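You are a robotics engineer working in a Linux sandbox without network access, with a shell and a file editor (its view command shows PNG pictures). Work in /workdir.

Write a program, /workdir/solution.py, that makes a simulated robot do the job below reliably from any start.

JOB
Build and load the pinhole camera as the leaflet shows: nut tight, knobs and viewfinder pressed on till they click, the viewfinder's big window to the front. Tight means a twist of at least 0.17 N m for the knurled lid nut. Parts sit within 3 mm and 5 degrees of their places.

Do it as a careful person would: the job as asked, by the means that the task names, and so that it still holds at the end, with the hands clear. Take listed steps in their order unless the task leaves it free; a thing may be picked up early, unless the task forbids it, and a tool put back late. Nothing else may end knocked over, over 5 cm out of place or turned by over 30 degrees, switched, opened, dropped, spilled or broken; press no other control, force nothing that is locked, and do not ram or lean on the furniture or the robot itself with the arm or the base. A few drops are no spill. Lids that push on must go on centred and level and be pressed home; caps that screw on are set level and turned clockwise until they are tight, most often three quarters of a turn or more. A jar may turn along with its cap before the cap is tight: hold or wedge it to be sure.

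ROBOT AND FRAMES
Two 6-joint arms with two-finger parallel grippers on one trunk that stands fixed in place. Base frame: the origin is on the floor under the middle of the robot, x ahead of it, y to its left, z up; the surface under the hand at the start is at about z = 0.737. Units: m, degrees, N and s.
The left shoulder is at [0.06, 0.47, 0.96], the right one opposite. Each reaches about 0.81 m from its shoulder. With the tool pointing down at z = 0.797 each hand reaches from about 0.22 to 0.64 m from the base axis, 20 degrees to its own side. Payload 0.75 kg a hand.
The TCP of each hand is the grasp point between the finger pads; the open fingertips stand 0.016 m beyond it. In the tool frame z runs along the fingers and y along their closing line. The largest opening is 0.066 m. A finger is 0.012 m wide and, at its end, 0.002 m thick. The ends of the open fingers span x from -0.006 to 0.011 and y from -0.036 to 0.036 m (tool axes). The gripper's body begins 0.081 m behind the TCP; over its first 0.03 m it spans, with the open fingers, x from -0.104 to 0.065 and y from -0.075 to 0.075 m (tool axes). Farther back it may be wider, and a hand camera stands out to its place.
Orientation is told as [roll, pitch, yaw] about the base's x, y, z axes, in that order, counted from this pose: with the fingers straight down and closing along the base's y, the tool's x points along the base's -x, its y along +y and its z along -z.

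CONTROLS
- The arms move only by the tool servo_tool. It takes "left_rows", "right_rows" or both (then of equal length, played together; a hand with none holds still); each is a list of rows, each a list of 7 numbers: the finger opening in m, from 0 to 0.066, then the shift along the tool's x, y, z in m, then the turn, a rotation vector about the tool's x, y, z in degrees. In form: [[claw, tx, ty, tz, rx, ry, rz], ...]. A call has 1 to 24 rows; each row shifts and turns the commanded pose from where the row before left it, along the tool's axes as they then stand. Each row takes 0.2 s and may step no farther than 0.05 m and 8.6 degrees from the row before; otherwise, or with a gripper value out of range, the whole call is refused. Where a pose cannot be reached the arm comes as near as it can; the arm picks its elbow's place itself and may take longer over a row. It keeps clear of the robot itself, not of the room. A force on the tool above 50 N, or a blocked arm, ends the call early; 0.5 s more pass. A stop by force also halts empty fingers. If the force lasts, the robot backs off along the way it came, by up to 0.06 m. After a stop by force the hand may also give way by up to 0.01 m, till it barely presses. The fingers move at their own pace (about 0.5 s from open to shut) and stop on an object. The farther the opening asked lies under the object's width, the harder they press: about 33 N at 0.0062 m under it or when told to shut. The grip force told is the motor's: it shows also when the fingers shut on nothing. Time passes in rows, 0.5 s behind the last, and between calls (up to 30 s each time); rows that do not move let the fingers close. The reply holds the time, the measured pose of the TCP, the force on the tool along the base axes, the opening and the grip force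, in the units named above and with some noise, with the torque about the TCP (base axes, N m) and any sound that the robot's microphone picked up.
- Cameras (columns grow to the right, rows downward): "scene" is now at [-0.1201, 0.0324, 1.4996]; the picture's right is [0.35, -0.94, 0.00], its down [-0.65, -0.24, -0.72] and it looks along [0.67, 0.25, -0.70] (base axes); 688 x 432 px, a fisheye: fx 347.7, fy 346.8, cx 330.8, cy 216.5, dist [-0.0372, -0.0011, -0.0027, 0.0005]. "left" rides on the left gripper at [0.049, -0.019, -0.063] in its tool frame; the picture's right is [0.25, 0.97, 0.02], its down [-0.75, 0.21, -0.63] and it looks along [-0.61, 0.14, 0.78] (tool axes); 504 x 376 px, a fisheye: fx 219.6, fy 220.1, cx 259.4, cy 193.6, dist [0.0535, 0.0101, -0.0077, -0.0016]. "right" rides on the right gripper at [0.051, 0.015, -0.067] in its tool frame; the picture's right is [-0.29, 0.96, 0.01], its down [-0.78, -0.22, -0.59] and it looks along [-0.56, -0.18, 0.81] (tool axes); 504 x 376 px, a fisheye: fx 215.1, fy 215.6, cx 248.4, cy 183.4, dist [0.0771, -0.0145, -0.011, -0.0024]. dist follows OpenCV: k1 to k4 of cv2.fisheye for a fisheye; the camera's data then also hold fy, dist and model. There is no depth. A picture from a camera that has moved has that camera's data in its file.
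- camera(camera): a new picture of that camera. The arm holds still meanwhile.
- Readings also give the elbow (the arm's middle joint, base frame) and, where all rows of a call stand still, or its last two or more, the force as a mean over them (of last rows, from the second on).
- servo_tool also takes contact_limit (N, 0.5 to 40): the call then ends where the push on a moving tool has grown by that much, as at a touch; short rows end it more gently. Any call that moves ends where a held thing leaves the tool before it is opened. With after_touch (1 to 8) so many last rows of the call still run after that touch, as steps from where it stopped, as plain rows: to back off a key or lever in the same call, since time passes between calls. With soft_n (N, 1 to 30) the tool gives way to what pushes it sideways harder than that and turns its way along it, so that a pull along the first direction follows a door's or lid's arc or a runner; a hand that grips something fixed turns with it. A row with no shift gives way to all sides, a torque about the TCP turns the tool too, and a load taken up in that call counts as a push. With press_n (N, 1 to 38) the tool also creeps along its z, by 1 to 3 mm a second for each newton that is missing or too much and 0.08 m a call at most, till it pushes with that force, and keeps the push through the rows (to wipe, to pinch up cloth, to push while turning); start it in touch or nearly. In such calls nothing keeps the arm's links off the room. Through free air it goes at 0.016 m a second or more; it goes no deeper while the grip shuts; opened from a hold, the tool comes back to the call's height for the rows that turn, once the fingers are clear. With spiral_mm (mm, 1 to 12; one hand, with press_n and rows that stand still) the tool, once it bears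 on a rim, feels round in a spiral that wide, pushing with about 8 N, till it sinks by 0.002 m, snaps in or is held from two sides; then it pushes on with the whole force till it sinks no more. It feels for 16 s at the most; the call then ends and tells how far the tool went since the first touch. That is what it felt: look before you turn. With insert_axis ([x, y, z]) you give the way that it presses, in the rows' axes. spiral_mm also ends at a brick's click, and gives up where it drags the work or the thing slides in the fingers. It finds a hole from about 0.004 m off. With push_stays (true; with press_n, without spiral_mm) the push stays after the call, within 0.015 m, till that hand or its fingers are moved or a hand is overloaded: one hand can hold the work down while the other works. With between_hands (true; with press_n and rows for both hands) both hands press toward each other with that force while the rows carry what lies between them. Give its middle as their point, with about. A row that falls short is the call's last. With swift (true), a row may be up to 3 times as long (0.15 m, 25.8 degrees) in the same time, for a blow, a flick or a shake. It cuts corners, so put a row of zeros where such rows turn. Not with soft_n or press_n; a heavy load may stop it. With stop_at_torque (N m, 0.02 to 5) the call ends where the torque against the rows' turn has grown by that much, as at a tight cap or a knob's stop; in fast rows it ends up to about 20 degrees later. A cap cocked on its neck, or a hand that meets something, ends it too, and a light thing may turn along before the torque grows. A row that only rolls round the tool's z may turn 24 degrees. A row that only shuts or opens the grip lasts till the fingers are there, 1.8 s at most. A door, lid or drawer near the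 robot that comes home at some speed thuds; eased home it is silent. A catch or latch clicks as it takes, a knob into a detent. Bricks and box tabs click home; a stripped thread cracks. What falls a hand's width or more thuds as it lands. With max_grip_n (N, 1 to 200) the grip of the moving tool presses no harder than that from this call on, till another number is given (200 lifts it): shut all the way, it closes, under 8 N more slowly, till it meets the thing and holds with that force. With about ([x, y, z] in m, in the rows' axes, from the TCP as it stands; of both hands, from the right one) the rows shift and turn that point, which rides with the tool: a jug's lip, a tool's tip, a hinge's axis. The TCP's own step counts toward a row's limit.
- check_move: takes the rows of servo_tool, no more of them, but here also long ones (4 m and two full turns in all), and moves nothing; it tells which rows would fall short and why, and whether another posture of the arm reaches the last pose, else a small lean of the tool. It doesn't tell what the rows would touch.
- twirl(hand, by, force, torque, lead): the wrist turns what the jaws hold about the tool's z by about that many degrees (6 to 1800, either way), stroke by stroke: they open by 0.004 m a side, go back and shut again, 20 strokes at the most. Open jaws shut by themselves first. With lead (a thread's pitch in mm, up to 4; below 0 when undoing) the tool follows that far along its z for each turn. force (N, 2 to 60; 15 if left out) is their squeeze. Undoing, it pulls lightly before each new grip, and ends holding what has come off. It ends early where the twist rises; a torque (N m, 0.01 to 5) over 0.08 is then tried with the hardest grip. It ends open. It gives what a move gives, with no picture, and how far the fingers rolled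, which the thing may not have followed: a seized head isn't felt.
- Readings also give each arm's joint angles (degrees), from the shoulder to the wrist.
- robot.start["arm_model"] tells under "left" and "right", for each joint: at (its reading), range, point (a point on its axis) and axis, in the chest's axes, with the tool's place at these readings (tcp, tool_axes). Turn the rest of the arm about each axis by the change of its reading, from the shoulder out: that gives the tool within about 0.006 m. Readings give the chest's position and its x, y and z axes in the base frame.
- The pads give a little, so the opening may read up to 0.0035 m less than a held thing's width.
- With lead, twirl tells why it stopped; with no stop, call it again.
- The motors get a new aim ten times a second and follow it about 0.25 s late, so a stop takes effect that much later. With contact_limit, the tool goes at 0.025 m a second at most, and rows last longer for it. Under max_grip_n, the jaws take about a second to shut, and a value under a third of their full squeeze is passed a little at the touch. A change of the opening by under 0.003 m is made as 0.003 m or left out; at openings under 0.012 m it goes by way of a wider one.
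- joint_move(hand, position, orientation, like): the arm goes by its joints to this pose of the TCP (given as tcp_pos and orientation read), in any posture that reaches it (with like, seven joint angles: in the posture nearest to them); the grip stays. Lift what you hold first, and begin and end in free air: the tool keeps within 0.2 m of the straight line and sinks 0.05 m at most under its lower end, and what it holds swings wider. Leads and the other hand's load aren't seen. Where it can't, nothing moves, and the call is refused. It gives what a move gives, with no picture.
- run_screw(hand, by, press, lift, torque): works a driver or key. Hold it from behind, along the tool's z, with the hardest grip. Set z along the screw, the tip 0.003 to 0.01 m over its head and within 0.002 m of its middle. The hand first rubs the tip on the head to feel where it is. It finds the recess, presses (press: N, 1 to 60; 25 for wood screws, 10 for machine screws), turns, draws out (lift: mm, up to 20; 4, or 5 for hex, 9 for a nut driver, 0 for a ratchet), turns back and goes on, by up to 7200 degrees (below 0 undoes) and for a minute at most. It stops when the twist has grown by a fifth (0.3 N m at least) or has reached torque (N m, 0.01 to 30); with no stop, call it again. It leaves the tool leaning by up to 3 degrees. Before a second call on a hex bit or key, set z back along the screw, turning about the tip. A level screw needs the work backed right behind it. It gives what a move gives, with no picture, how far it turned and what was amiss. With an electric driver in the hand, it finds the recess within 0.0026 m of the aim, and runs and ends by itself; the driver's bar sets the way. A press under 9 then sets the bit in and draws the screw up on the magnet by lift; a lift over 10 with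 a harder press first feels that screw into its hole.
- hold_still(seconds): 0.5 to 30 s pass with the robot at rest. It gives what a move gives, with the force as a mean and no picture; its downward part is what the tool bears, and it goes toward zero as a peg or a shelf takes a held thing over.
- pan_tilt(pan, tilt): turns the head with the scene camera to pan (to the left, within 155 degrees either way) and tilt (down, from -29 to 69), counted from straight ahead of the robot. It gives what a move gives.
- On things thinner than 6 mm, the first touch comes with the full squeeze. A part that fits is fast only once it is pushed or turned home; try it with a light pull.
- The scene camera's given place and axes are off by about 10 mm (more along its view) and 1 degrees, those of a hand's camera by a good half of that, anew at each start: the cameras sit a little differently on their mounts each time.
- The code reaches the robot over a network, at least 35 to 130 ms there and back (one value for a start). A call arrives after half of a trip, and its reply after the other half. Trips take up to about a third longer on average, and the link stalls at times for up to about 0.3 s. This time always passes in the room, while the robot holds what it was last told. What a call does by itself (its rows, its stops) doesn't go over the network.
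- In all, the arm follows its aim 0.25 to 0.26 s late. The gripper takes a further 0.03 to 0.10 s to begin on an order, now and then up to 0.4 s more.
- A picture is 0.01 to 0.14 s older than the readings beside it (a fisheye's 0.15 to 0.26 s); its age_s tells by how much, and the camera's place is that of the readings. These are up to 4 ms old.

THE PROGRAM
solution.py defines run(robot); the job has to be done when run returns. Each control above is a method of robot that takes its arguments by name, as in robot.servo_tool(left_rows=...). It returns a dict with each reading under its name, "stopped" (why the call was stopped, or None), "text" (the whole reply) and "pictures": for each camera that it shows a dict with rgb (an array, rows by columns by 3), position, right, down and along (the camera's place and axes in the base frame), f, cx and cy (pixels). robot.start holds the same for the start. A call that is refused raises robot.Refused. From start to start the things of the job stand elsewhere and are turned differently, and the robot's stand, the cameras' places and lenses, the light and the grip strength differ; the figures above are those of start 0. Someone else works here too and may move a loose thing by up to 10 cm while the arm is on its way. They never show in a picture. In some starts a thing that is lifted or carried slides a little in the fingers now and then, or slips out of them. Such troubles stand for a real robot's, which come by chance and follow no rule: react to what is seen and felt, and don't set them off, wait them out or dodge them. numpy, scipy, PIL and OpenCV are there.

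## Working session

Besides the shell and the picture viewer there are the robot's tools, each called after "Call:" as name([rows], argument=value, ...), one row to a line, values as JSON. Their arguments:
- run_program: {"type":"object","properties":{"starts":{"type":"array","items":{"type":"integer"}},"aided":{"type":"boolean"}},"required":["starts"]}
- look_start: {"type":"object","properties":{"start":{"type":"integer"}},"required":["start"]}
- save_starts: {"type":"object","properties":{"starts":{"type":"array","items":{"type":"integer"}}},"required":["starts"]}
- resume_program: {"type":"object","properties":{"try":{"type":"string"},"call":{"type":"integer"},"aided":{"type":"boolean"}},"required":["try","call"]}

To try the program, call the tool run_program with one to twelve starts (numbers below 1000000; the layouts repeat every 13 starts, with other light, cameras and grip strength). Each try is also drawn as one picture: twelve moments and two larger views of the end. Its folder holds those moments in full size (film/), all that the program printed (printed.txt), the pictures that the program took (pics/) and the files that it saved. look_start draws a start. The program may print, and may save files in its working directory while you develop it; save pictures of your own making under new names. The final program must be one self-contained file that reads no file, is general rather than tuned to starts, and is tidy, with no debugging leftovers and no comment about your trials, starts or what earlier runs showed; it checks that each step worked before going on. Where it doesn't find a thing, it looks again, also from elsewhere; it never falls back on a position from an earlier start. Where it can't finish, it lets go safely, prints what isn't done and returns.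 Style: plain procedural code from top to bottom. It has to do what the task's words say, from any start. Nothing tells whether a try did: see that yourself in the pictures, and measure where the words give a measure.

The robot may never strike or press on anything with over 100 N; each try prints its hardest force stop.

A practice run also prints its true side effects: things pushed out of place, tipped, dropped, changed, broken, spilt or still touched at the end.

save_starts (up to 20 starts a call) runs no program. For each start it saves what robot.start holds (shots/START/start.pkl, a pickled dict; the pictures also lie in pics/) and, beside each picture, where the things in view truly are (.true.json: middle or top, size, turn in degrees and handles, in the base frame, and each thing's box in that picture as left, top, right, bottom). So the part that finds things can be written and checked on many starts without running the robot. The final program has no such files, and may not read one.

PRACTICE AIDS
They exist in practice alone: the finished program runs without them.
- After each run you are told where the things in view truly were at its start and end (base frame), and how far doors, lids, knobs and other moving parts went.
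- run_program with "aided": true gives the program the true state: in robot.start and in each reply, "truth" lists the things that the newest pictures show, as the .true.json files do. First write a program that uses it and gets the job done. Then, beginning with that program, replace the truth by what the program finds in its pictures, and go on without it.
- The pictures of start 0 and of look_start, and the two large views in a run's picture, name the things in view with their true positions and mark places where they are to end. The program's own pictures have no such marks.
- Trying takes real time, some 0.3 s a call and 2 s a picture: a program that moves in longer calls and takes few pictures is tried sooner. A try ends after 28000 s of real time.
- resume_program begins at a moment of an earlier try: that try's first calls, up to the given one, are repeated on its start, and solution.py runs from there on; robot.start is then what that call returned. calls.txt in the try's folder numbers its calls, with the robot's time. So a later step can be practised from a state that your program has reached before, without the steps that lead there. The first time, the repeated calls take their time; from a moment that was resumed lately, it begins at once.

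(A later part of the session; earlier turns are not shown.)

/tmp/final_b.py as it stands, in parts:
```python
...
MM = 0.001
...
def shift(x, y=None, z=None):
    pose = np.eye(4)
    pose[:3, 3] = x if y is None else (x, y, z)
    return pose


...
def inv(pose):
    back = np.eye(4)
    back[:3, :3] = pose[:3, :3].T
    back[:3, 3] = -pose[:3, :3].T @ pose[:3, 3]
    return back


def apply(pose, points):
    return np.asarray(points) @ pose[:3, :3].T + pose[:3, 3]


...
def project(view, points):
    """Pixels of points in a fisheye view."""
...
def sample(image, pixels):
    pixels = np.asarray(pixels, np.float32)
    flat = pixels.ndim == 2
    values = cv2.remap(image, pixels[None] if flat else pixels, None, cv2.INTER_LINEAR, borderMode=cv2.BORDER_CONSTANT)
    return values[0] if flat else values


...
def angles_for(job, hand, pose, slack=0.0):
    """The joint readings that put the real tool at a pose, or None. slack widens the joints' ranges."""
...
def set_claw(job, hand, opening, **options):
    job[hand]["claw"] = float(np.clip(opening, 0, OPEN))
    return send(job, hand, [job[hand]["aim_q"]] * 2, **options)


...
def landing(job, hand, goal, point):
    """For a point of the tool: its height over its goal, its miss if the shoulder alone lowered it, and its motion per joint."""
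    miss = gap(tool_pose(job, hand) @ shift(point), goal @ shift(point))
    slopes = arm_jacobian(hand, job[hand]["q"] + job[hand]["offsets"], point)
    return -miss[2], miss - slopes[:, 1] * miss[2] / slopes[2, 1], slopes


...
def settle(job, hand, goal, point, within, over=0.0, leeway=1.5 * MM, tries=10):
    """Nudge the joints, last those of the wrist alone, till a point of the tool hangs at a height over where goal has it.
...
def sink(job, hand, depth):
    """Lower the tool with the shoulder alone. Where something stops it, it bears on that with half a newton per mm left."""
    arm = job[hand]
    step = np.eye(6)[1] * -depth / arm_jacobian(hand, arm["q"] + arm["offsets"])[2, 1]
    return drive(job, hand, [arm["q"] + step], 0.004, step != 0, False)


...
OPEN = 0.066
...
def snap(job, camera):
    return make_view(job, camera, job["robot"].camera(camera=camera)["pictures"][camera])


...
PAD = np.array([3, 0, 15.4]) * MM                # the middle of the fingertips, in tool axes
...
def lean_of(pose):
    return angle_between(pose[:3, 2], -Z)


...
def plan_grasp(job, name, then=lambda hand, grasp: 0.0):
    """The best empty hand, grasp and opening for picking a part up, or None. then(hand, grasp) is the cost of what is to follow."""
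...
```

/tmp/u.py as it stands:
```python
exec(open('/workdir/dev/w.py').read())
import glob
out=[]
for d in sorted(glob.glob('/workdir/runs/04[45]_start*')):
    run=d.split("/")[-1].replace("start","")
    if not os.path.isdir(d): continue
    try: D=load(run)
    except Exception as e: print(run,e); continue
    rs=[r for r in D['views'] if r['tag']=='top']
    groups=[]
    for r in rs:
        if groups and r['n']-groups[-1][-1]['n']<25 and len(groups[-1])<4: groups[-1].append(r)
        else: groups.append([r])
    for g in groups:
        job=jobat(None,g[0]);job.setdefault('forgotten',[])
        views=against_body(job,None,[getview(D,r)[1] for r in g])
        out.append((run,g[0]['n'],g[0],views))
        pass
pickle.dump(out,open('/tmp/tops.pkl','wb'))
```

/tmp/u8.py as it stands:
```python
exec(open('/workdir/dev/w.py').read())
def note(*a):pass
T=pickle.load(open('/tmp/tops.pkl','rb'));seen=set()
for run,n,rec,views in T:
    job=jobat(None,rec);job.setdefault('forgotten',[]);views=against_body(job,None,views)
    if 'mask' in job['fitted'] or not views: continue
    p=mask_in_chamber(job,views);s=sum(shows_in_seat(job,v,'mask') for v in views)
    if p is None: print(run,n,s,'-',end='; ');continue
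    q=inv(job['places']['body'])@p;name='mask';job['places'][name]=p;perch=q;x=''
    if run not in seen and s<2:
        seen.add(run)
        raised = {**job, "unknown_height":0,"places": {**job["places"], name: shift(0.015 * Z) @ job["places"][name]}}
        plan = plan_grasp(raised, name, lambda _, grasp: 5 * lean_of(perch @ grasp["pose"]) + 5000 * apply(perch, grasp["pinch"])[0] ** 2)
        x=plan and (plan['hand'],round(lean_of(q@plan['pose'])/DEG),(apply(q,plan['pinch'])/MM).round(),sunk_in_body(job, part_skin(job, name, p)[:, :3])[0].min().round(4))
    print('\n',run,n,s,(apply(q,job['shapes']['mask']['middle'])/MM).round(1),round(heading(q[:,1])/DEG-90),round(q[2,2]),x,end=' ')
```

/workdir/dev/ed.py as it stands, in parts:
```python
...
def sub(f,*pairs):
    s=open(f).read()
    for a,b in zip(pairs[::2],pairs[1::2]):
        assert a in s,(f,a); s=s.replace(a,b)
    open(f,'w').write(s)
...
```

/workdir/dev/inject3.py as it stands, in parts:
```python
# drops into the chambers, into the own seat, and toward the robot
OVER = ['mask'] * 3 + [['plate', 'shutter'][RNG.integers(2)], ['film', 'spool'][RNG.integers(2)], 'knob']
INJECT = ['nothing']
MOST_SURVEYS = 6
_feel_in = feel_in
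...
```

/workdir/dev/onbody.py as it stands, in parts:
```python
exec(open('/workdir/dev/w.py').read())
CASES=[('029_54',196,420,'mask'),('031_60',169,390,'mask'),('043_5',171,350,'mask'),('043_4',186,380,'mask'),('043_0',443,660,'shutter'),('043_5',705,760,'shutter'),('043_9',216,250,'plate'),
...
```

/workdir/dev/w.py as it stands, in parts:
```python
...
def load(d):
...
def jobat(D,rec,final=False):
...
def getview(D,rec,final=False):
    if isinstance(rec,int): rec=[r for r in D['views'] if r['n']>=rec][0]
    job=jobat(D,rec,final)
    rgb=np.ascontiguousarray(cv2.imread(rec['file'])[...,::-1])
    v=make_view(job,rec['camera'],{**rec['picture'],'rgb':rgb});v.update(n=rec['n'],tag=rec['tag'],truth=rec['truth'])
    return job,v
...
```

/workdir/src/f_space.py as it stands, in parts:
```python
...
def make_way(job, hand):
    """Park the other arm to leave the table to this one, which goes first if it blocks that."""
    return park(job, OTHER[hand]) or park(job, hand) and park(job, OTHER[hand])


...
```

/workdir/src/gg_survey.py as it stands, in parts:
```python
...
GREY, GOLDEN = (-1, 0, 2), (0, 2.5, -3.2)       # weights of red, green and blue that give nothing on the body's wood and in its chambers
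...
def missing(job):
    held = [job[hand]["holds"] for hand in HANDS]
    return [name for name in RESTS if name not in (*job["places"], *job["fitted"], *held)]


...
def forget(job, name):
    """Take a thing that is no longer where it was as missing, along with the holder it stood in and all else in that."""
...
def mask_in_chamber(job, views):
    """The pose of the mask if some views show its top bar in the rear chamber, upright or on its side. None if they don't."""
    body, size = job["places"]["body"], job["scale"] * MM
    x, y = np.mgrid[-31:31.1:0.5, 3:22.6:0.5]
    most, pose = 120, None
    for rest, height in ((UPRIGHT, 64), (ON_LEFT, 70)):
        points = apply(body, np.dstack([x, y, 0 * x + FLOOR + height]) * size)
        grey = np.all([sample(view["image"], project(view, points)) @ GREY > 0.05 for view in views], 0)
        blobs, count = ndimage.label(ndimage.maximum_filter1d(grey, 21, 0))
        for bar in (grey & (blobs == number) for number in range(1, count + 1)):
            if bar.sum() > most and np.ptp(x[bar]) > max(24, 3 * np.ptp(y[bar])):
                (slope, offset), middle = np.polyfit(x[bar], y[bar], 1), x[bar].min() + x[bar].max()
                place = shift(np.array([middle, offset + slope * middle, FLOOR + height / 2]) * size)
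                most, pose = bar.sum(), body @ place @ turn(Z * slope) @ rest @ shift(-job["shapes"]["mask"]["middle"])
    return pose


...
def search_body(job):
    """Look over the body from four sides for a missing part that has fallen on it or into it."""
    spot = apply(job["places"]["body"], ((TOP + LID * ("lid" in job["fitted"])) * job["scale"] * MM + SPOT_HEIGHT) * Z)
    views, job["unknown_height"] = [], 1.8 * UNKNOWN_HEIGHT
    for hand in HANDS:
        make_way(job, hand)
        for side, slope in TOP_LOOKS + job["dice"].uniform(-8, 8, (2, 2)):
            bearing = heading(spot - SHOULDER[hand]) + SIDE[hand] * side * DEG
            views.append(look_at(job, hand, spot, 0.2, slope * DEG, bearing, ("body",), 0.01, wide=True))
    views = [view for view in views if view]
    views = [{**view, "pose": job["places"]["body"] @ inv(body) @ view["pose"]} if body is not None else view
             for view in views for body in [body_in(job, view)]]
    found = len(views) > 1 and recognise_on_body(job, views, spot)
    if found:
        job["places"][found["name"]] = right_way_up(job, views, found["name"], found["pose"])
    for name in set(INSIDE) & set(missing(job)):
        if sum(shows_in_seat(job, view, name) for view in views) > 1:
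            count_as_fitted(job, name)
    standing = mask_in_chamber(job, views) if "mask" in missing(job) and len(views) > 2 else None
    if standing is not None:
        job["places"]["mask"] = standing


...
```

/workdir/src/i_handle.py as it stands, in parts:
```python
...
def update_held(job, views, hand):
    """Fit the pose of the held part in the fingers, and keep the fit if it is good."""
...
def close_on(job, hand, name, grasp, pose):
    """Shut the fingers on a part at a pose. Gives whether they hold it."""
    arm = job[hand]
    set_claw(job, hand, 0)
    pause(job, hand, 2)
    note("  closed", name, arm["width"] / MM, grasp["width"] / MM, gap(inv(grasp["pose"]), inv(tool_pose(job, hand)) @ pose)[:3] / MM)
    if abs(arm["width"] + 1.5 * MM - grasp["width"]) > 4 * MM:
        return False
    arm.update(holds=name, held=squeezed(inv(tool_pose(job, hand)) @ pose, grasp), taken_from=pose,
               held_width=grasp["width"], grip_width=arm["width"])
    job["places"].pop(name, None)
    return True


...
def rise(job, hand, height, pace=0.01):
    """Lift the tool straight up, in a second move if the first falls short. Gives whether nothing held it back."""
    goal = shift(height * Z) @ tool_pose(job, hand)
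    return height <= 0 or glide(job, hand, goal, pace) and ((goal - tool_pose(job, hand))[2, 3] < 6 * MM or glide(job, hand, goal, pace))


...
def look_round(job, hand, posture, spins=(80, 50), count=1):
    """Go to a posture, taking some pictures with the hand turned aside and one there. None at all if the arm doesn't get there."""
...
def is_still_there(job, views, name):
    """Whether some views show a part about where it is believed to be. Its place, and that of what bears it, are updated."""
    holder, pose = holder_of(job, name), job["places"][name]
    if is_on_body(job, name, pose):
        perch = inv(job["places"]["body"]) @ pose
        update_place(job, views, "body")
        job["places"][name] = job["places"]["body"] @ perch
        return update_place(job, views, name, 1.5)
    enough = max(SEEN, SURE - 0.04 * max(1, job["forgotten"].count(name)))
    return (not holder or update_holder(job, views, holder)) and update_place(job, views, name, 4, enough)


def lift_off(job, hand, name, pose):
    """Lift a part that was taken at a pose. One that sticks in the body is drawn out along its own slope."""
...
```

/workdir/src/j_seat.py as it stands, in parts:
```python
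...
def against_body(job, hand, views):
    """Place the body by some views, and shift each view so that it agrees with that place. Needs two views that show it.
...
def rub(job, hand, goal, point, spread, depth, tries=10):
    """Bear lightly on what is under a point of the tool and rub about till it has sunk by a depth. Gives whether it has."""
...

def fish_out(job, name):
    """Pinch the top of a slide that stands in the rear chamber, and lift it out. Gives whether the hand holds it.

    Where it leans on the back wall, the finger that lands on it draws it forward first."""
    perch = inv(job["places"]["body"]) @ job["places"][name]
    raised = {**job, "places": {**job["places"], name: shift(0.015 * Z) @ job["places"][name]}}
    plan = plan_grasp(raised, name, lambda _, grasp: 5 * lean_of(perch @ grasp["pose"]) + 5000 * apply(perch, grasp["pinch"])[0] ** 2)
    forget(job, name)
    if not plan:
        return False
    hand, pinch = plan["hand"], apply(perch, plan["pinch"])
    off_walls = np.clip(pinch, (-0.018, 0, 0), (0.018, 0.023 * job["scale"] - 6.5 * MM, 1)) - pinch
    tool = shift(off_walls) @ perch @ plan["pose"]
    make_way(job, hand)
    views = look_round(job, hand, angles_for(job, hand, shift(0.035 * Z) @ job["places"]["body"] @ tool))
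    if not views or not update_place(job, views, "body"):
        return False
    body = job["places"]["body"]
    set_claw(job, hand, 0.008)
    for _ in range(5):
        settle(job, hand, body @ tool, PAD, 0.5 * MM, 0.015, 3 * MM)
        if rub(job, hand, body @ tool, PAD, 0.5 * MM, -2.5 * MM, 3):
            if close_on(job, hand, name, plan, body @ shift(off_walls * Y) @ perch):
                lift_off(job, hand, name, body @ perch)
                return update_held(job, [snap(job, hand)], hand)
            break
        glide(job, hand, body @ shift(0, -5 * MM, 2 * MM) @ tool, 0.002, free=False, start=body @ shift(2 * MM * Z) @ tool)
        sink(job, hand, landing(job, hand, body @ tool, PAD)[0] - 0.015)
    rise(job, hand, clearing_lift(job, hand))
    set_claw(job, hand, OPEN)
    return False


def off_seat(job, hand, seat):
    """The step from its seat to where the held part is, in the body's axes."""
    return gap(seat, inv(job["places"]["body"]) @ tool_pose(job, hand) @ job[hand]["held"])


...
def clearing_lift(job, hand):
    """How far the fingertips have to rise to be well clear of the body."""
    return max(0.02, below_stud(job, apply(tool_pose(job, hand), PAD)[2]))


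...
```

Call:
run_program(starts=[0,1,2,3,6,8], aided=true)

```text
start 0: the program ran to its end; ended at 1879 s after 801 calls; force stops 0; side effects: none; picture: runs/046_start0/film.png
truly, at the start (base frame, m): pinhole camera body middle [0.385, 0.053, 0.786], turned 62.0 degrees; film roll middle [0.633, 0.232, 0.77], turned 52.0 degrees; empty spool middle [0.454, 0.02, 0.77], turned 8.0 degrees; frame mask middle [0.57, 0.324, 0.775], turned 119.0 degrees; pinhole plate middle [0.53, 0.303, 0.775], turned -61.0 degrees; shutter slide middle [0.485, 0.278, 0.778], turned -63.0 degrees; camera lid middle [0.697, -0.274, 0.745], turned -51.0 degrees; knurled lid nut middle [0.667, -0.105, 0.743], turned 87.0 degrees; winding knob middle [0.644, -0.127, 0.752], turned -47.0 degrees; winding knob middle [0.521, -0.343, 0.752], turned -71.0 degrees; viewfinder middle [0.562, 0.194, 0.748], turned -72.0 degrees; slide holder middle [0.529, 0.302, 0.746], turned -61.0 degrees; knob holder middle [0.569, -0.25, 0.747], turned 91.0 degrees
truly, at the end (base frame, m): pinhole camera body middle [0.328, 0.0, 0.786], turned -73.0 degrees; film roll middle [0.633, 0.232, 0.77], turned 52.0 degrees; empty spool middle [0.454, 0.02, 0.77], turned 8.0 degrees; frame mask middle [0.353, 0.001, 0.778], turned 107.0 degrees; pinhole plate middle [0.53, 0.302, 0.775], turned -61.0 degrees; shutter slide middle [0.486, 0.278, 0.778], turned -63.0 degrees; camera lid middle [0.697, -0.274, 0.745], turned -51.0 degrees; knurled lid nut middle [0.667, -0.105, 0.743], turned 87.0 degrees; winding knob middle [0.644, -0.127, 0.752], turned -47.0 degrees; winding knob middle [0.521, -0.343, 0.752], turned -71.0 degrees; viewfinder middle [0.562, 0.194, 0.748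], turned -72.0 degrees; knob holder middle [0.569, -0.25, 0.747], turned 91.0 degrees; camera leaflet middle [0.886, 0.003, 0.861], turned -82.0 degrees
Searching for the parts.
The left hand has lost the mask.
Searching for the mask.
Searching for the mask.
Searching for the mask.
Searching for the mask.
Searching for the mask.
Searching for the mask.
Searching for the mask.

start 1: the program ran to its end; ended at 3281 s after 1333 calls; force stops 0; side effects: none; picture: runs/046_start1/film.png
truly, at the start (base frame, m): pinhole camera body middle [0.374, 0.069, 0.785], turned -111.0 degrees; film roll middle [0.61, 0.034, 0.771], turned -104.0 degrees; empty spool middle [0.424, -0.004, 0.771], turned 93.0 degrees; frame mask middle [0.632, 0.28, 0.776], turned 83.0 degrees; pinhole plate middle [0.586, 0.286, 0.776], turned -97.0 degrees; shutter slide middle [0.542, 0.292, 0.778], turned -98.0 degrees; camera lid middle [0.652, -0.403, 0.747], turned -11.0 degrees; winding knob middle [0.577, -0.236, 0.758], turned 46.0 degrees; winding knob middle [0.569, -0.28, 0.758], turned 76.0 degrees; viewfinder middle [0.578, 0.203, 0.75], turned -105.0 degrees; slide holder middle [0.588, 0.286, 0.748], turned -97.0 degrees; knob holder middle [0.573, -0.258, 0.749], turned -100.0 degrees
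truly, at the end (base frame, m): pinhole camera body middle [0.323, -0.006, 0.785], turned -76.0 degrees; film roll middle [0.61, 0.034, 0.771], turned -104.0 degrees; empty spool middle [0.424, -0.004, 0.771], turned 93.0 degrees; frame mask middle [0.344, -0.035, 0.785], turned -18.0 degrees; pinhole plate middle [0.591, 0.285, 0.776], turned -97.0 degrees; shutter slide middle [0.546, 0.291, 0.778], turned -98.0 degrees; camera lid middle [0.652, -0.403, 0.747], turned -11.0 degrees; knurled lid nut middle [0.498, -0.026, 0.746], turned 40.0 degrees; winding knob middle [0.577, -0.236, 0.758], turned 46.0 degrees; winding knob middle [0.569, -0.28, 0.758], turned 76.0 degrees; viewfinder middle [0.578, 0.203, 0.75], turned -105.0 degrees; knob holder middle [0.573, -0.258, 0.749], turned -100.0 degrees; slide holder middle [0.592, 0.285, 0.748], turned -97.0 degrees
Searching for the parts.
The left hand has lost the mask.
Searching for the mask.
The right hand has lost the mask.
Searching for the mask.
The left hand has lost the mask.
Searching for the mask.
Searching for the mask.
Searching for the mask.
Searching for the mask.
Searching for the mask.
Searching for the mask.
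Searching for the mask.

start 2: the program ran to its end; ended at 2485 s after 1029 calls; force stops 1, the hardest at 50 N; side effects: none; picture: runs/046_start2/film.png
truly, at the start (base frame, m): pinhole camera body middle [0.434, -0.195, 0.797], turned -56.0 degrees; film roll middle [0.557, 0.422, 0.782], turned -116.0 degrees; empty spool middle [0.488, 0.138, 0.782], turned 10.0 degrees; frame mask middle [0.472, 0.257, 0.787], turned 89.0 degrees; pinhole plate middle [0.424, 0.257, 0.787], turned -91.0 degrees; shutter slide middle [0.376, 0.258, 0.789], turned -91.0 degrees; camera lid middle [0.661, -0.184, 0.756], turned -74.0 degrees; knurled lid nut middle [0.581, -0.075, 0.755], turned -113.0 degrees; winding knob middle [0.402, -0.042, 0.764], turned 165.0 degrees; winding knob middle [0.563, -0.215, 0.768], turned -94.0 degrees; viewfinder middle [0.554, 0.18, 0.76], turned 40.0 degrees; knob holder middle [0.557, -0.192, 0.758], turned -75.0 degrees; slide holder middle [0.426, 0.257, 0.757], turned -91.0 degrees
truly, at the end (base frame, m): pinhole camera body middle [0.332, 0.003, 0.797], turned -74.0 degrees; film roll middle [0.557, 0.422, 0.782], turned -116.0 degrees; empty spool middle [0.488, 0.138, 0.782], turned 10.0 degrees; frame mask middle [0.356, 0.013, 0.789], turned 104.0 degrees; pinhole plate middle [0.424, 0.258, 0.787], turned -91.0 degrees; shutter slide middle [0.376, 0.258, 0.789], turned -91.0 degrees; camera lid middle [0.661, -0.184, 0.756], turned -74.0 degrees; knurled lid nut middle [0.581, -0.075, 0.755], turned -113.0 degrees; winding knob middle [0.336, -0.258, 0.764], turned 105.0 degrees; winding knob middle [0.563, -0.215, 0.768], turned -94.0 degrees; viewfinder middle [0.554, 0.18, 0.76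], turned 40.0 degrees; knob holder middle [0.557, -0.192, 0.758], turned -75.0 degrees; slide holder middle [0.425, 0.258, 0.757], turned -91.0 degrees
Searching for the parts.
The left hand has lost the mask.
Searching for the mask.
The left hand has lost the mask.
Searching for the mask.
Searching for the mask.
Searching for the body.
Searching for the mask.
Searching for the mask.
Searching for the mask.
Searching for the mask.

start 3: the program ran to its end; ended at 2479 s after 1014 calls; force stops 0; side effects: none; picture: runs/046_start3/film.png
truly, at the start (base frame, m): pinhole camera body middle [0.583, 0.104, 0.795], turned 177.0 degrees; film roll middle [0.395, -0.006, 0.78], turned 176.0 degrees; empty spool middle [0.568, -0.056, 0.78], turned 156.0 degrees; frame mask middle [0.445, 0.289, 0.785], turned 93.0 degrees; pinhole plate middle [0.4, 0.286, 0.785], turned -87.0 degrees; shutter slide middle [0.354, 0.283, 0.787], turned -87.0 degrees; camera lid middle [0.381, -0.195, 0.756], turned -69.0 degrees; knurled lid nut middle [0.544, -0.017, 0.755], turned 89.0 degrees; winding knob middle [0.548, -0.222, 0.763], turned -127.0 degrees; winding knob middle [0.642, -0.202, 0.767], turned 179.0 degrees; viewfinder middle [0.523, 0.192, 0.76], turned -165.0 degrees; knob holder middle [0.627, -0.185, 0.758], turned -48.0 degrees; slide holder middle [0.401, 0.286, 0.757], turned -87.0 degrees
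truly, at the end (base frame, m): pinhole camera body middle [0.32, -0.004, 0.795], turned -76.0 degrees; film roll middle [0.299, -0.201, 0.78], turned 26.0 degrees; empty spool middle [0.568, -0.056, 0.78], turned 156.0 degrees; frame mask middle [0.341, 0.004, 0.787], turned 100.0 degrees; pinhole plate middle [0.4, 0.286, 0.785], turned -87.0 degrees; shutter slide middle [0.355, 0.283, 0.787], turned -87.0 degrees; camera lid middle [0.381, -0.195, 0.756], turned -69.0 degrees; knurled lid nut middle [0.544, -0.017, 0.755], turned 89.0 degrees; winding knob middle [0.548, -0.222, 0.763], turned -127.0 degrees; winding knob middle [0.642, -0.202, 0.767], turned 179.0 degrees; viewfinder middle [0.523, 0.192, 0.76], turned -165.0 degrees; knob holder middle [0.627, -0.185, 0.758], turned -48.0 degrees; slide holder middle [0.402, 0.286, 0.757], turned -87.0 degrees
Searching for the parts.
The left hand has lost the mask.
Searching for the mask.
Searching for the mask.
Searching for the mask.
Searching for the mask.
Searching for the mask.
Searching for the mask.
Searching for the mask.

start 6: the program ran to its end; ended at 2296 s after 862 calls; force stops 0; side effects: none; picture: runs/046_start6/film.png
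truly, at the start (base frame, m): pinhole camera body middle [0.499, 0.166, 0.788], turned 109.0 degrees; film roll middle [0.732, 0.355, 0.773], turned -72.0 degrees; empty spool middle [0.722, -0.263, 0.773], turned -102.0 degrees; frame mask middle [0.5, 0.384, 0.778], turned 120.0 degrees; pinhole plate middle [0.461, 0.361, 0.778], turned -60.0 degrees; shutter slide middle [0.417, 0.336, 0.78], turned -60.0 degrees; camera lid middle [0.632, 0.118, 0.748], turned 114.0 degrees; knurled lid nut middle [0.463, -0.053, 0.747], turned 46.0 degrees; winding knob middle [0.538, -0.191, 0.759], turned 62.0 degrees; winding knob middle [0.561, -0.232, 0.759], turned 1.0 degrees; viewfinder middle [0.624, 0.285, 0.752], turned 36.0 degrees; knob holder middle [0.549, -0.212, 0.75], turned -61.0 degrees; slide holder middle [0.46, 0.361, 0.749], turned -60.0 degrees
truly, at the end (base frame, m): pinhole camera body middle [0.363, 0.02, 0.788], turned -72.0 degrees; film roll middle [0.732, 0.355, 0.773], turned -72.0 degrees; frame mask middle [0.389, 0.021, 0.78], turned 110.0 degrees; pinhole plate middle [0.461, 0.361, 0.778], turned -60.0 degrees; shutter slide middle [0.417, 0.336, 0.78], turned -60.0 degrees; camera lid middle [0.632, 0.118, 0.748], turned 114.0 degrees; knurled lid nut middle [0.463, -0.053, 0.747], turned 46.0 degrees; winding knob middle [0.561, -0.232, 0.759], turned 1.0 degrees; viewfinder middle [0.624, 0.285, 0.752], turned 36.0 degrees; knob holder middle [0.549, -0.212, 0.75], turned -61.0 degrees; slide holder middle [0.46, 0.36, 0.749], turned -60.0 degrees
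Searching for the parts.
The left hand has lost the body.
Searching for the body.
The left hand has lost the mask.
Searching for the mask.
Searching for the mask.
Searching for the mask.
Searching for the mask.
Searching for the mask.
Searching for the mask.
Searching for the mask.

start 8: the program ran to its end; ended at 4767 s after 1956 calls; force stops 0; side effects: none; picture: runs/046_start8/film.png
truly, at the start (base frame, m): pinhole camera body middle [0.595, 0.101, 0.776], turned -89.0 degrees; film roll middle [0.563, 0.274, 0.762], turned 139.0 degrees; empty spool middle [0.529, 0.353, 0.762], turned -170.0 degrees; frame mask middle [0.474, 0.384, 0.767], turned 82.0 degrees; pinhole plate middle [0.429, 0.39, 0.767], turned -98.0 degrees; shutter slide middle [0.385, 0.396, 0.769], turned -98.0 degrees; camera lid middle [0.556, -0.261, 0.738], turned -21.0 degrees; knurled lid nut middle [0.455, 0.027, 0.737], turned -101.0 degrees; winding knob middle [0.595, -0.115, 0.745], turned 1.0 degrees; winding knob middle [0.401, -0.204, 0.749], turned -11.0 degrees; viewfinder middle [0.657, 0.237, 0.741], turned 150.0 degrees; knob holder middle [0.41, -0.184, 0.74], turned -114.0 degrees; slide holder middle [0.43, 0.39, 0.739], turned -98.0 degrees
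truly, at the end (base frame, m): pinhole camera body middle [0.321, 0.02, 0.776], turned -66.0 degrees; shutter slide middle [0.295, 0.008, 0.785], turned -66.0 degrees; camera lid middle [0.325, 0.023, 0.81], turned -66.0 degrees; knurled lid nut middle [0.323, 0.021, 0.82], turned -110.0 degrees; winding knob middle [0.307, 0.076, 0.811], turned 66.0 degrees; winding knob middle [0.353, -0.026, 0.811], turned 6.0 degrees; viewfinder middle [0.313, 0.049, 0.821], turned -66.0 degrees; slide holder middle [0.431, 0.39, 0.739], turned -98.0 degrees
Searching for the parts.
The left hand has lost the mask.
Searching for the mask.
Searching for the mask.
Searching for the mask.
The left hand has lost the mask.
Searching for the mask.
Searching for the mask.
The left hand has lost the mask.
Searching for the mask.
The left hand has lost the shutter.
Searching for the shutter.
The left hand has lost the film.
Searching for the film.
The left hand has lost the knob.
Searching for the knob.
The camera is built and loaded.
```

```bash
cd /workdir && cat > /tmp/f.py <<'EOF'
import subprocess,sys,re
for run in sys.argv[1:]:
    L=subprocess.run(['./n',run],capture_output=True,text=True).stdout.split('\n');print('\n==',run,end='');on=False
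    for l in L:
        w=l.split()
        if len(w)<2 or not w[0].isdigit():continue
        if w[1]=='DROPPED': print('\n',w[0],' '.join(w[5:]),end=' | ');on=w[2]=='mask'
        elif w[1]=='INJECTED': print('\nINJ',end='');on=False
        elif w[1]=='seat':on=False
        elif on and w[1]=='rub': print('%.0f'%float(w[2]),end=' ')
        elif on and w[1] in('closed','held','STRAINED','REPLY','LOST'): print(' '.join(w[1:4]),end='; ')
EOF
python3 /tmp/f.py 046_0 046_1 046_2 046_3 046_6 046_8 | cut -c1-200; grep -n "FINGER" src/*.py | head -5 | cut -c1-260
```

```text
== 046_0
INJ
 323 [3.8 11.6 -0.1] yaw -180 tilt 0 | 11 11 11 11 9 8 9 9 11 11 11 11 11 11 11 11 11 11 11 11 
 503 [3.8 11.6 -0.1] yaw -180 tilt 0 | 11 11 9 9 11 11 11 11 11 11 11 11 11 11 11 11 11 11 11 11 
 697 [4.8 11.3 -0.1] yaw -179 tilt 0 | 11 11 11 11 3 3 3 3 9 9 9 9 9 9 9 9 9 9 9 9 
== 046_1
INJ
 268 [1.6 12 3.5] yaw 90 tilt 90 | 10 10 10 10 6 6 6 5 6 6 6 6 6 6 6 6 2 closed mask 1.9; held mask 0.861; 
INJ
 464 [31.4 7.1 5.5] yaw -180 tilt 8 | 2 closed mask 1.9; held mask 0.788; 
INJ
 617 [35.3 6.1 6.5] yaw 90 tilt 90 | 12 11 11 11 11 11 11 11 11 12 11 11 9 6 5 5 5 5 5 5 
 769 [33.5 0.9 6.5] yaw 60 tilt 83 | 6 6 6 6 11 11 11 11 6 6 6 6 11 11 11 11 11 11 11 11 
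 933 [33.2 -0.1 6.5] yaw 58 tilt 82 | 11 10 10 10 11 11 11 11 11 11 11 11 11 11 10 11 5 6 6 5 
 1085 [33.2 -0.1 7.5] yaw 58 tilt 82 | 
 1167 [33.2 -0.1 7.5] yaw 58 tilt 82 | 
 1251 [33.2 -0.1 7.5] yaw 58 tilt 82 | 
 1333 [33.2 -0.1 7.5] yaw 58 tilt 82 | 
== 046_2
INJ
 282 [26.6 7.9 -0.1] yaw -180 tilt 0 | 13 13 13 13 4 1 closed mask 2.4; held mask 0.915; 
INJ
 414 [-3.2 12.4 -0.1] yaw -180 tilt 0 | STRAINED left [0.7; 19 19 19 19 14 14 15 14 13 14 15 15 STRAINED left [-2; 14 14 14 15 13 14 14 14 closed body 5.3; held body 0.791; closed body 5.1; held body 
 741 [-3 11.5 -0.1] yaw 179 tilt 0 | 11 12 12 12 12 11 11 12 11 11 12 11 11 11 11 11 12 11 12 11 
 881 [-3 11.5 -0.1] yaw 179 tilt 0 | 12 12 12 11 12 12 11 12 12 12 11 11 11 12 12 12 11 11 11 11 
 1029 [-3 11.5 -0.1] yaw 178 tilt 0 | 
== 046_3
INJ
 345 [-3.3 8.6 -0.5] yaw 177 tilt 0 | closed body 4.9; held body 0.889; 
 446 [-2.3 8.8 -0.5] yaw 176 tilt 0 | 12 12 12 12 12 12 12 12 12 12 12 12 12 12 12 12 12 12 12 12 
 587 [-2.5 7.8 -0.5] yaw 176 tilt 0 | 13 13 13 13 13 12 12 12 13 13 12 13 12 12 13 13 12 12 13 12 
 729 [-2.7 8.8 -0.5] yaw 176 tilt 1 | 12 12 12 12 12 12 12 12 12 12 12 12 12 12 12 12 12 12 12 12 
 878 [-2.7 8.8 -0.5] yaw 176 tilt 0 | 12 12 12 12 12 12 13 13 12 12 12 12 12 12 12 12 12 12 12 12 
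 1014 [-2.7 8.8 -0.5] yaw 176 tilt 0 | 
== 046_6
INJ
 271 [7 8.9 -0.2] yaw 178 tilt 0 | 11 11 11 11 11 11 11 11 5 5 4 4 11 11 11 11 11 11 11 11 
 416 [6.7 11.1 -0.2] yaw -179 tilt 3 | 16 16 16 17 12 11 11 11 11 11 11 11 11 11 11 11 11 12 11 11 
 557 [7.1 11 -0.2] yaw -178 tilt 0 | 
 636 [7.1 11 -0.2] yaw -178 tilt 0 | 
 711 [7.1 11 -0.2] yaw -178 tilt 0 | 
 783 [7.1 11 -0.2] yaw -178 tilt 0 | 
 862 [7.1 11 -0.2] yaw -178 tilt 0 | 
== 046_8
INJ
 265 [-13.7 7.5 0.5] yaw -180 tilt 0 | 11 11 11 11 6 6 6 5 6 5 5 5 6 6 6 6 6 6 5 5 
 406 [-12 6.9 0.5] yaw 179 tilt 0 | 10 10 10 10 5 5 5 5 5 4 4 5 6 5 5 5 6 6 5 5 
 540 [-12.6 6.8 0.5] yaw 179 tilt 0 | 4 4 4 3 4 4 3 3 3 3 3 3 3 3 3 2 closed mask 1.9; held mask 0.926; 
INJ
 692 [-11.4 6.6 0.5] yaw 178 tilt 0 | 6 6 5 5 6 3 3 3 11 11 11 11 11 11 11 11 11 11 11 11 
 835 [-9.8 6.3 0.5] yaw 178 tilt 0 | 5 5 4 4 2 closed mask 1.9; held mask 0.668; 
INJ
 1007 [36.6 -32.2 35.5] yaw 170 tilt 90 | closed mask 5.8; 
INJ
INJ
 1488 [-1.1 -1 0.4] yaw 168 tilt 0 | 
INJ
 1779 [-0.9 0.1 2.7] yaw 133 tilt 0 | 
src/e_look.py:4:FINGER_TIP = np.array([(-1.3, 0, 15.4), (8.5, 0, 15.4), (8.5, 2.0, 15.4), (-1.3, 2.0, 15.4)]) * MM   # y from the pad outwards
src/e_look.py:5:FINGER_ROOT = np.array([(-28.4, 7.6, -60), (23.7, 7.6, -60), (23.7, 35.2, -60), (-28.4, 35.2, -60)]) * MM
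src/e_look.py:7:FINGER_EDGES = np.array([((-1.9, 0.17, 13.69), (-21.23, 5.58, -40)), ((0.2, 0, 15.45), (7.0, 0, 15.45)),
src/e_look.py:24:    wedge = [(unit(np.cross(FINGER_ROOT[k] - FINGER_ROOT[k - 1], FINGER_TIP[k] - FINGER_ROOT[k])), FINGER_TIP[k]) for k in range(4)]
src/e_look.py:25:    wedge += [(Z, FINGER_TIP[0]), (-Z, FINGER_ROOT[0])]
```

```bash
cd /workdir && ./n 046_2 414 520 "rub|nests|holder" | cut -c1-170 | head -20; ./n 046_3 345 380 "rub|nests|holder" | cut -c1-170 | head; cat > /tmp/e.py <<'EOF'
exec(open('dev/ed.py').read())
sub('src/gg_survey.py','''grey = np.all([sample(view["image"], project(view, points)) @ GREY > 0.05 for view in views], 0)''',
'''grey = sum(sample(view["image"], project(view, points)) @ GREY > 0.08 for view in views) > 2''',
''' if "mask" in missing(job) and len(views) > 2 else None''',''' if views and "mask" in missing(job) else None''')
s=open('src/j_seat.py').read()
a,b=s.index('def fish_out'),s.index('def off_seat')
open('src/j_seat.py','w').write(s[:a]+'''def fish_out(job, name):
    """Pinch the top of a slide that stands in the rear chamber, beside the stud, and lift it out. Gives whether the hand holds it.

    One finger slides in over the back wall's rim. Where the slide leans on that wall, the first pass draws it forward."""
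    perch = inv(job["places"]["body"]) @ job["places"][name]
    raised = {**job, "places": {**job["places"], name: shift(0.015 * Z) @ job["places"][name]}}
    plan = plan_grasp(raised, name, lambda _, grasp: 9 * lean_of(perch @ grasp["pose"]) + abs(abs(apply(perch, grasp["pinch"])[0]) - 0.018) * 200)
    forget(job, name)
    if not plan:
        return False
    hand, pinch = plan["hand"], apply(perch, plan["pinch"])
    tool = shift(np.clip(pinch, (-0.02, 0, 0), (0.02, 0.017, 1)) - pinch) @ perch @ plan["pose"]
    make_way(job, hand)
    views = look_round(job, hand, angles_for(job, hand, shift(0.05 * Z) @ job["places"]["body"] @ tool))
    if not against_body(job, hand, views):
        return False
    goals = [job["places"]["body"] @ shift(-ahead * MM * Y) @ tool for ahead in range(8)]
    for _ in range(4):
        set_claw(job, hand, 0.008)
        settle(job, hand, goals[0], PAD, 0.7 * MM, 0.016, 3 * MM)
        if any(rub(job, hand, goal, PAD, 0.3 * MM, -6.5 * MM, 1) for goal in goals):
            sink(job, hand, landing(job, hand, goals[0], PAD)[0] + MM)
            if close_on(job, hand, name, plan, job["places"]["body"] @ perch):
                lift_off(job, hand, name, job["places"]["body"] @ perch)
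                return update_held(job, [snap(job, hand)], hand)
        rise(job, hand, clearing_lift(job, hand))
    set_claw(job, hand, OPEN)
    return False


'''+s[b:])
sub('src/i_handle.py','''    if abs(arm["width"] + 1.5 * MM - grasp["width"]) > 4 * MM:''','''    if arm["width"] < 0.2 * MM or abs(arm["width"] + 1.5 * MM - grasp["width"]) > 4 * MM:''')
EOF
python3 /tmp/e.py; sed -i 's/04\[45\]/04[456]/' /tmp/u.py; python3 /tmp/u.py >/dev/null; sed -i 's/if run not in seen and s<2/if 0/' /tmp/u8.py; python3 /tmp/u8.py | tr -s ' \n' ' ' | sed 's/04//g' ; echo; grep -h "closed plate" runs/0[34]*/notes.txt | awk '{print $4}' | sort -n | uniq -c | tr -s ' \n' ' '
```

```text
414 on body 4 None
414 DROPPED mask TRUE off [-3.2 12.4 -0.1] yaw -180 tilt 0
414 survey [] ['WRONG shutter 3 mm 178 deg']
414 lies [('mask', [0.4 0 0.8], 0)]
414 forget mask None
419 place body 0.705 1351 [-0.1 1.2 -1.2] [-0.8 0.6 -0.3]
423 STRAINED left [0.7 -6.8 -3.6]
461 STRAINED left [-2 -3.4 -4.7]
510 spot [399 -19 753.7] 74.4 2 None
515 spot [424.6 253.9 770.7] 131 2 None
520 spot [550.9 -198.3 772.8] 89 2 None
345 on body 4 None
345 DROPPED mask TRUE off [-3.3 8.6 -0.5] yaw 177 tilt 0
345 survey [] ['WRONG shutter 8 mm -179 deg']
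345 lies [('mask', [0.4 0.1 0.8], 0)]
345 bring body [] [-81.2 -119.8 0.4 0.2 -0.1 -40]
345 move to [330 0] -75 58 ('left', 0.02, 0)
351 place body 0.882 1302 [-0.1 0.1 0.1] [0.1 0 0]
354 down 1.1 [-0.1 -0.5]
356 closed body 4.9 6.02 [0.1 -0.9 0.8]
356 drag [0 0 0] 0.499

 4 0 1 0.6 4 0.7 31 0.8 24 0.9 17 1 6 1.1 1 13.8 1 27.7 1 27.9 2 28 2 28.6 1 28.9 1 29 2 29.1 1 29.2 1 30.1 1 30.2 2 30.4 2 30.8 1 43.2 1 43.8 1 44.5 bash: 18217 Killed                     python3 /tmp/u.py > /dev/null
Traceback (most recent call last):
  File "/tmp/u8.py", line 3, in <module>
    T=pickle.load(open('/tmp/tops.pkl','rb'));seen=set()
EOFError: Ran out of input
```

```bash
cd /workdir && sed -n '/^def pick(/,/^def /p' src/i_handle.py | tail -14; cat > /tmp/u.py <<'EOF'
exec(open('/workdir/dev/w.py').read())
def note(*a):pass
for d in sorted(glob.glob('/workdir/runs/04[456]_start*')):
    run=d.split("/")[-1].replace("start","");D=load(run);print('\n'+run,end=': ')
    rs=[r for r in D['views'] if r['tag']=='top'];groups=[]
    for r in rs:
        if groups and r['n']-groups[-1][-1]['n']<25 and len(groups[-1])<4: groups[-1].append(r)
        else: groups.append([r])
    for g in groups:
        job=jobat(None,g[0]);job.setdefault('forgotten',[])
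        if 'mask' in job['fitted']: continue
        views=against_body(job,None,[getview(D,r)[1] for r in g])
        p=mask_in_chamber(job,views) if views else None
        if p is None: print('-',end=' ');continue
        q=inv(job['places']['body'])@p;print('(%.0f %.0f %.0f)'%tuple(apply(q,job['shapes']['mask']['middle'])/MM/job['scale']),end=' ')
EOF
python3 /tmp/u.py
```

```text
    set_claw(job, hand, plan["opening"])
    if come_down(job, hand, goal) and (not plan["by_touch"] or sink(job, hand, 8 * MM)) and close_on(job, hand, name, plan, pose):
        lift_off(job, hand, name, pose)
        if not (holder and still_holds(job, hand) and holder_came_along(job, hand, holder)):
            return still_holds(job, hand)
        glide(job, hand, goal, 0.004, free=False)
        job[hand]["holds"], job["places"][name] = None, pose
    set_claw(job, hand, plan["opening"])
    rise(job, hand, 0.03)
    set_claw(job, hand, OPEN)
    return False


def let_go(job, hand, height=0.035):

044_0: - - - 
044_1: (-0 9 37) (0 9 37) (0 9 37) (0 9 37) 
044_2: - - - - 
044_4: - 
044_5: - (-0 18 37) (-0 18 37) (-0 18 37) (0 18 37) 
044_7: (27 5 40) - (-4 17 37) (-30 13 40) (-29 13 40) (-30 13 40) (-29 13 40) 
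044_8: (0 10 37) (0 10 37) (0 10 37) (0 10 37) 
044_9: - - - - 
045_0: (-30 19 37) (-29 19 37) 
045_1: - - (18 17 40) (18 17 40) (18 16 40) (17 17 40) 
045_10: - (0 19 37) (0 19 37) (-0 19 37) (0 19 37) 
045_2: - - - 
045_3: (4 13 37) (4 12 37) (3 12 37) (3 12 37) 
045_6: (34 14 40) (32 14 40) (32 15 40) (33 14 40) 
045_8: - (0 17 37) (1 17 37) (1 17 37) (0 17 37) 
045_9: (-0 10 37) 
046_0: (1 20 37) (0 20 37) (1 20 37) 
046_1: (-0 21 40) (22 15 37) (33 15 40) (30 4 40) (26 4 40) (25 4 40) (27 4 40) (26 4 40) (26 4 40) 
046_2: (22 17 37) (-0 21 37) (0 21 37) (-1 20 37) (-0 20 37) 
046_3: (-0 18 37) (0 18 37) (-0 18 37) (-0 19 37) (-0 18 37) (-0 18 37) 
046_6: (4 18 37) (3 21 37) - - - - - 
046_8: (-10 16 37) (-11 16 37) (-10 16 37) (-8 16 37) (-8 16 37) - 
```

```bash
cd /workdir && cat > /tmp/e.py <<'EOF'
exec(open('dev/ed.py').read())
sub('src/gg_survey.py','''grey = sum(sample(view["image"], project(view, points)) @ GREY > 0.08 for view in views) > 2''','''grey = np.all([sample(view["image"], project(view, points)) @ GREY > 0.05 for view in views], 0)''',
''' if views and "mask" in missing(job) else None''',''' if "mask" in missing(job) and len(views) > 2 else None''')
EOF
python3 /tmp/e.py; sed -i "s/OVER = \['mask'\] \* 3/OVER = ['mask'] * 2/; s/MOST_SURVEYS = 6/MOST_SURVEYS = 5/" dev/inject3.py; python3 build.py && python3 dev/lint.py; python3 build.py dev/inject3.py
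```

```text
2868 lines
unused {'run'} | long lines 0 | lines 2868
3065 lines
```

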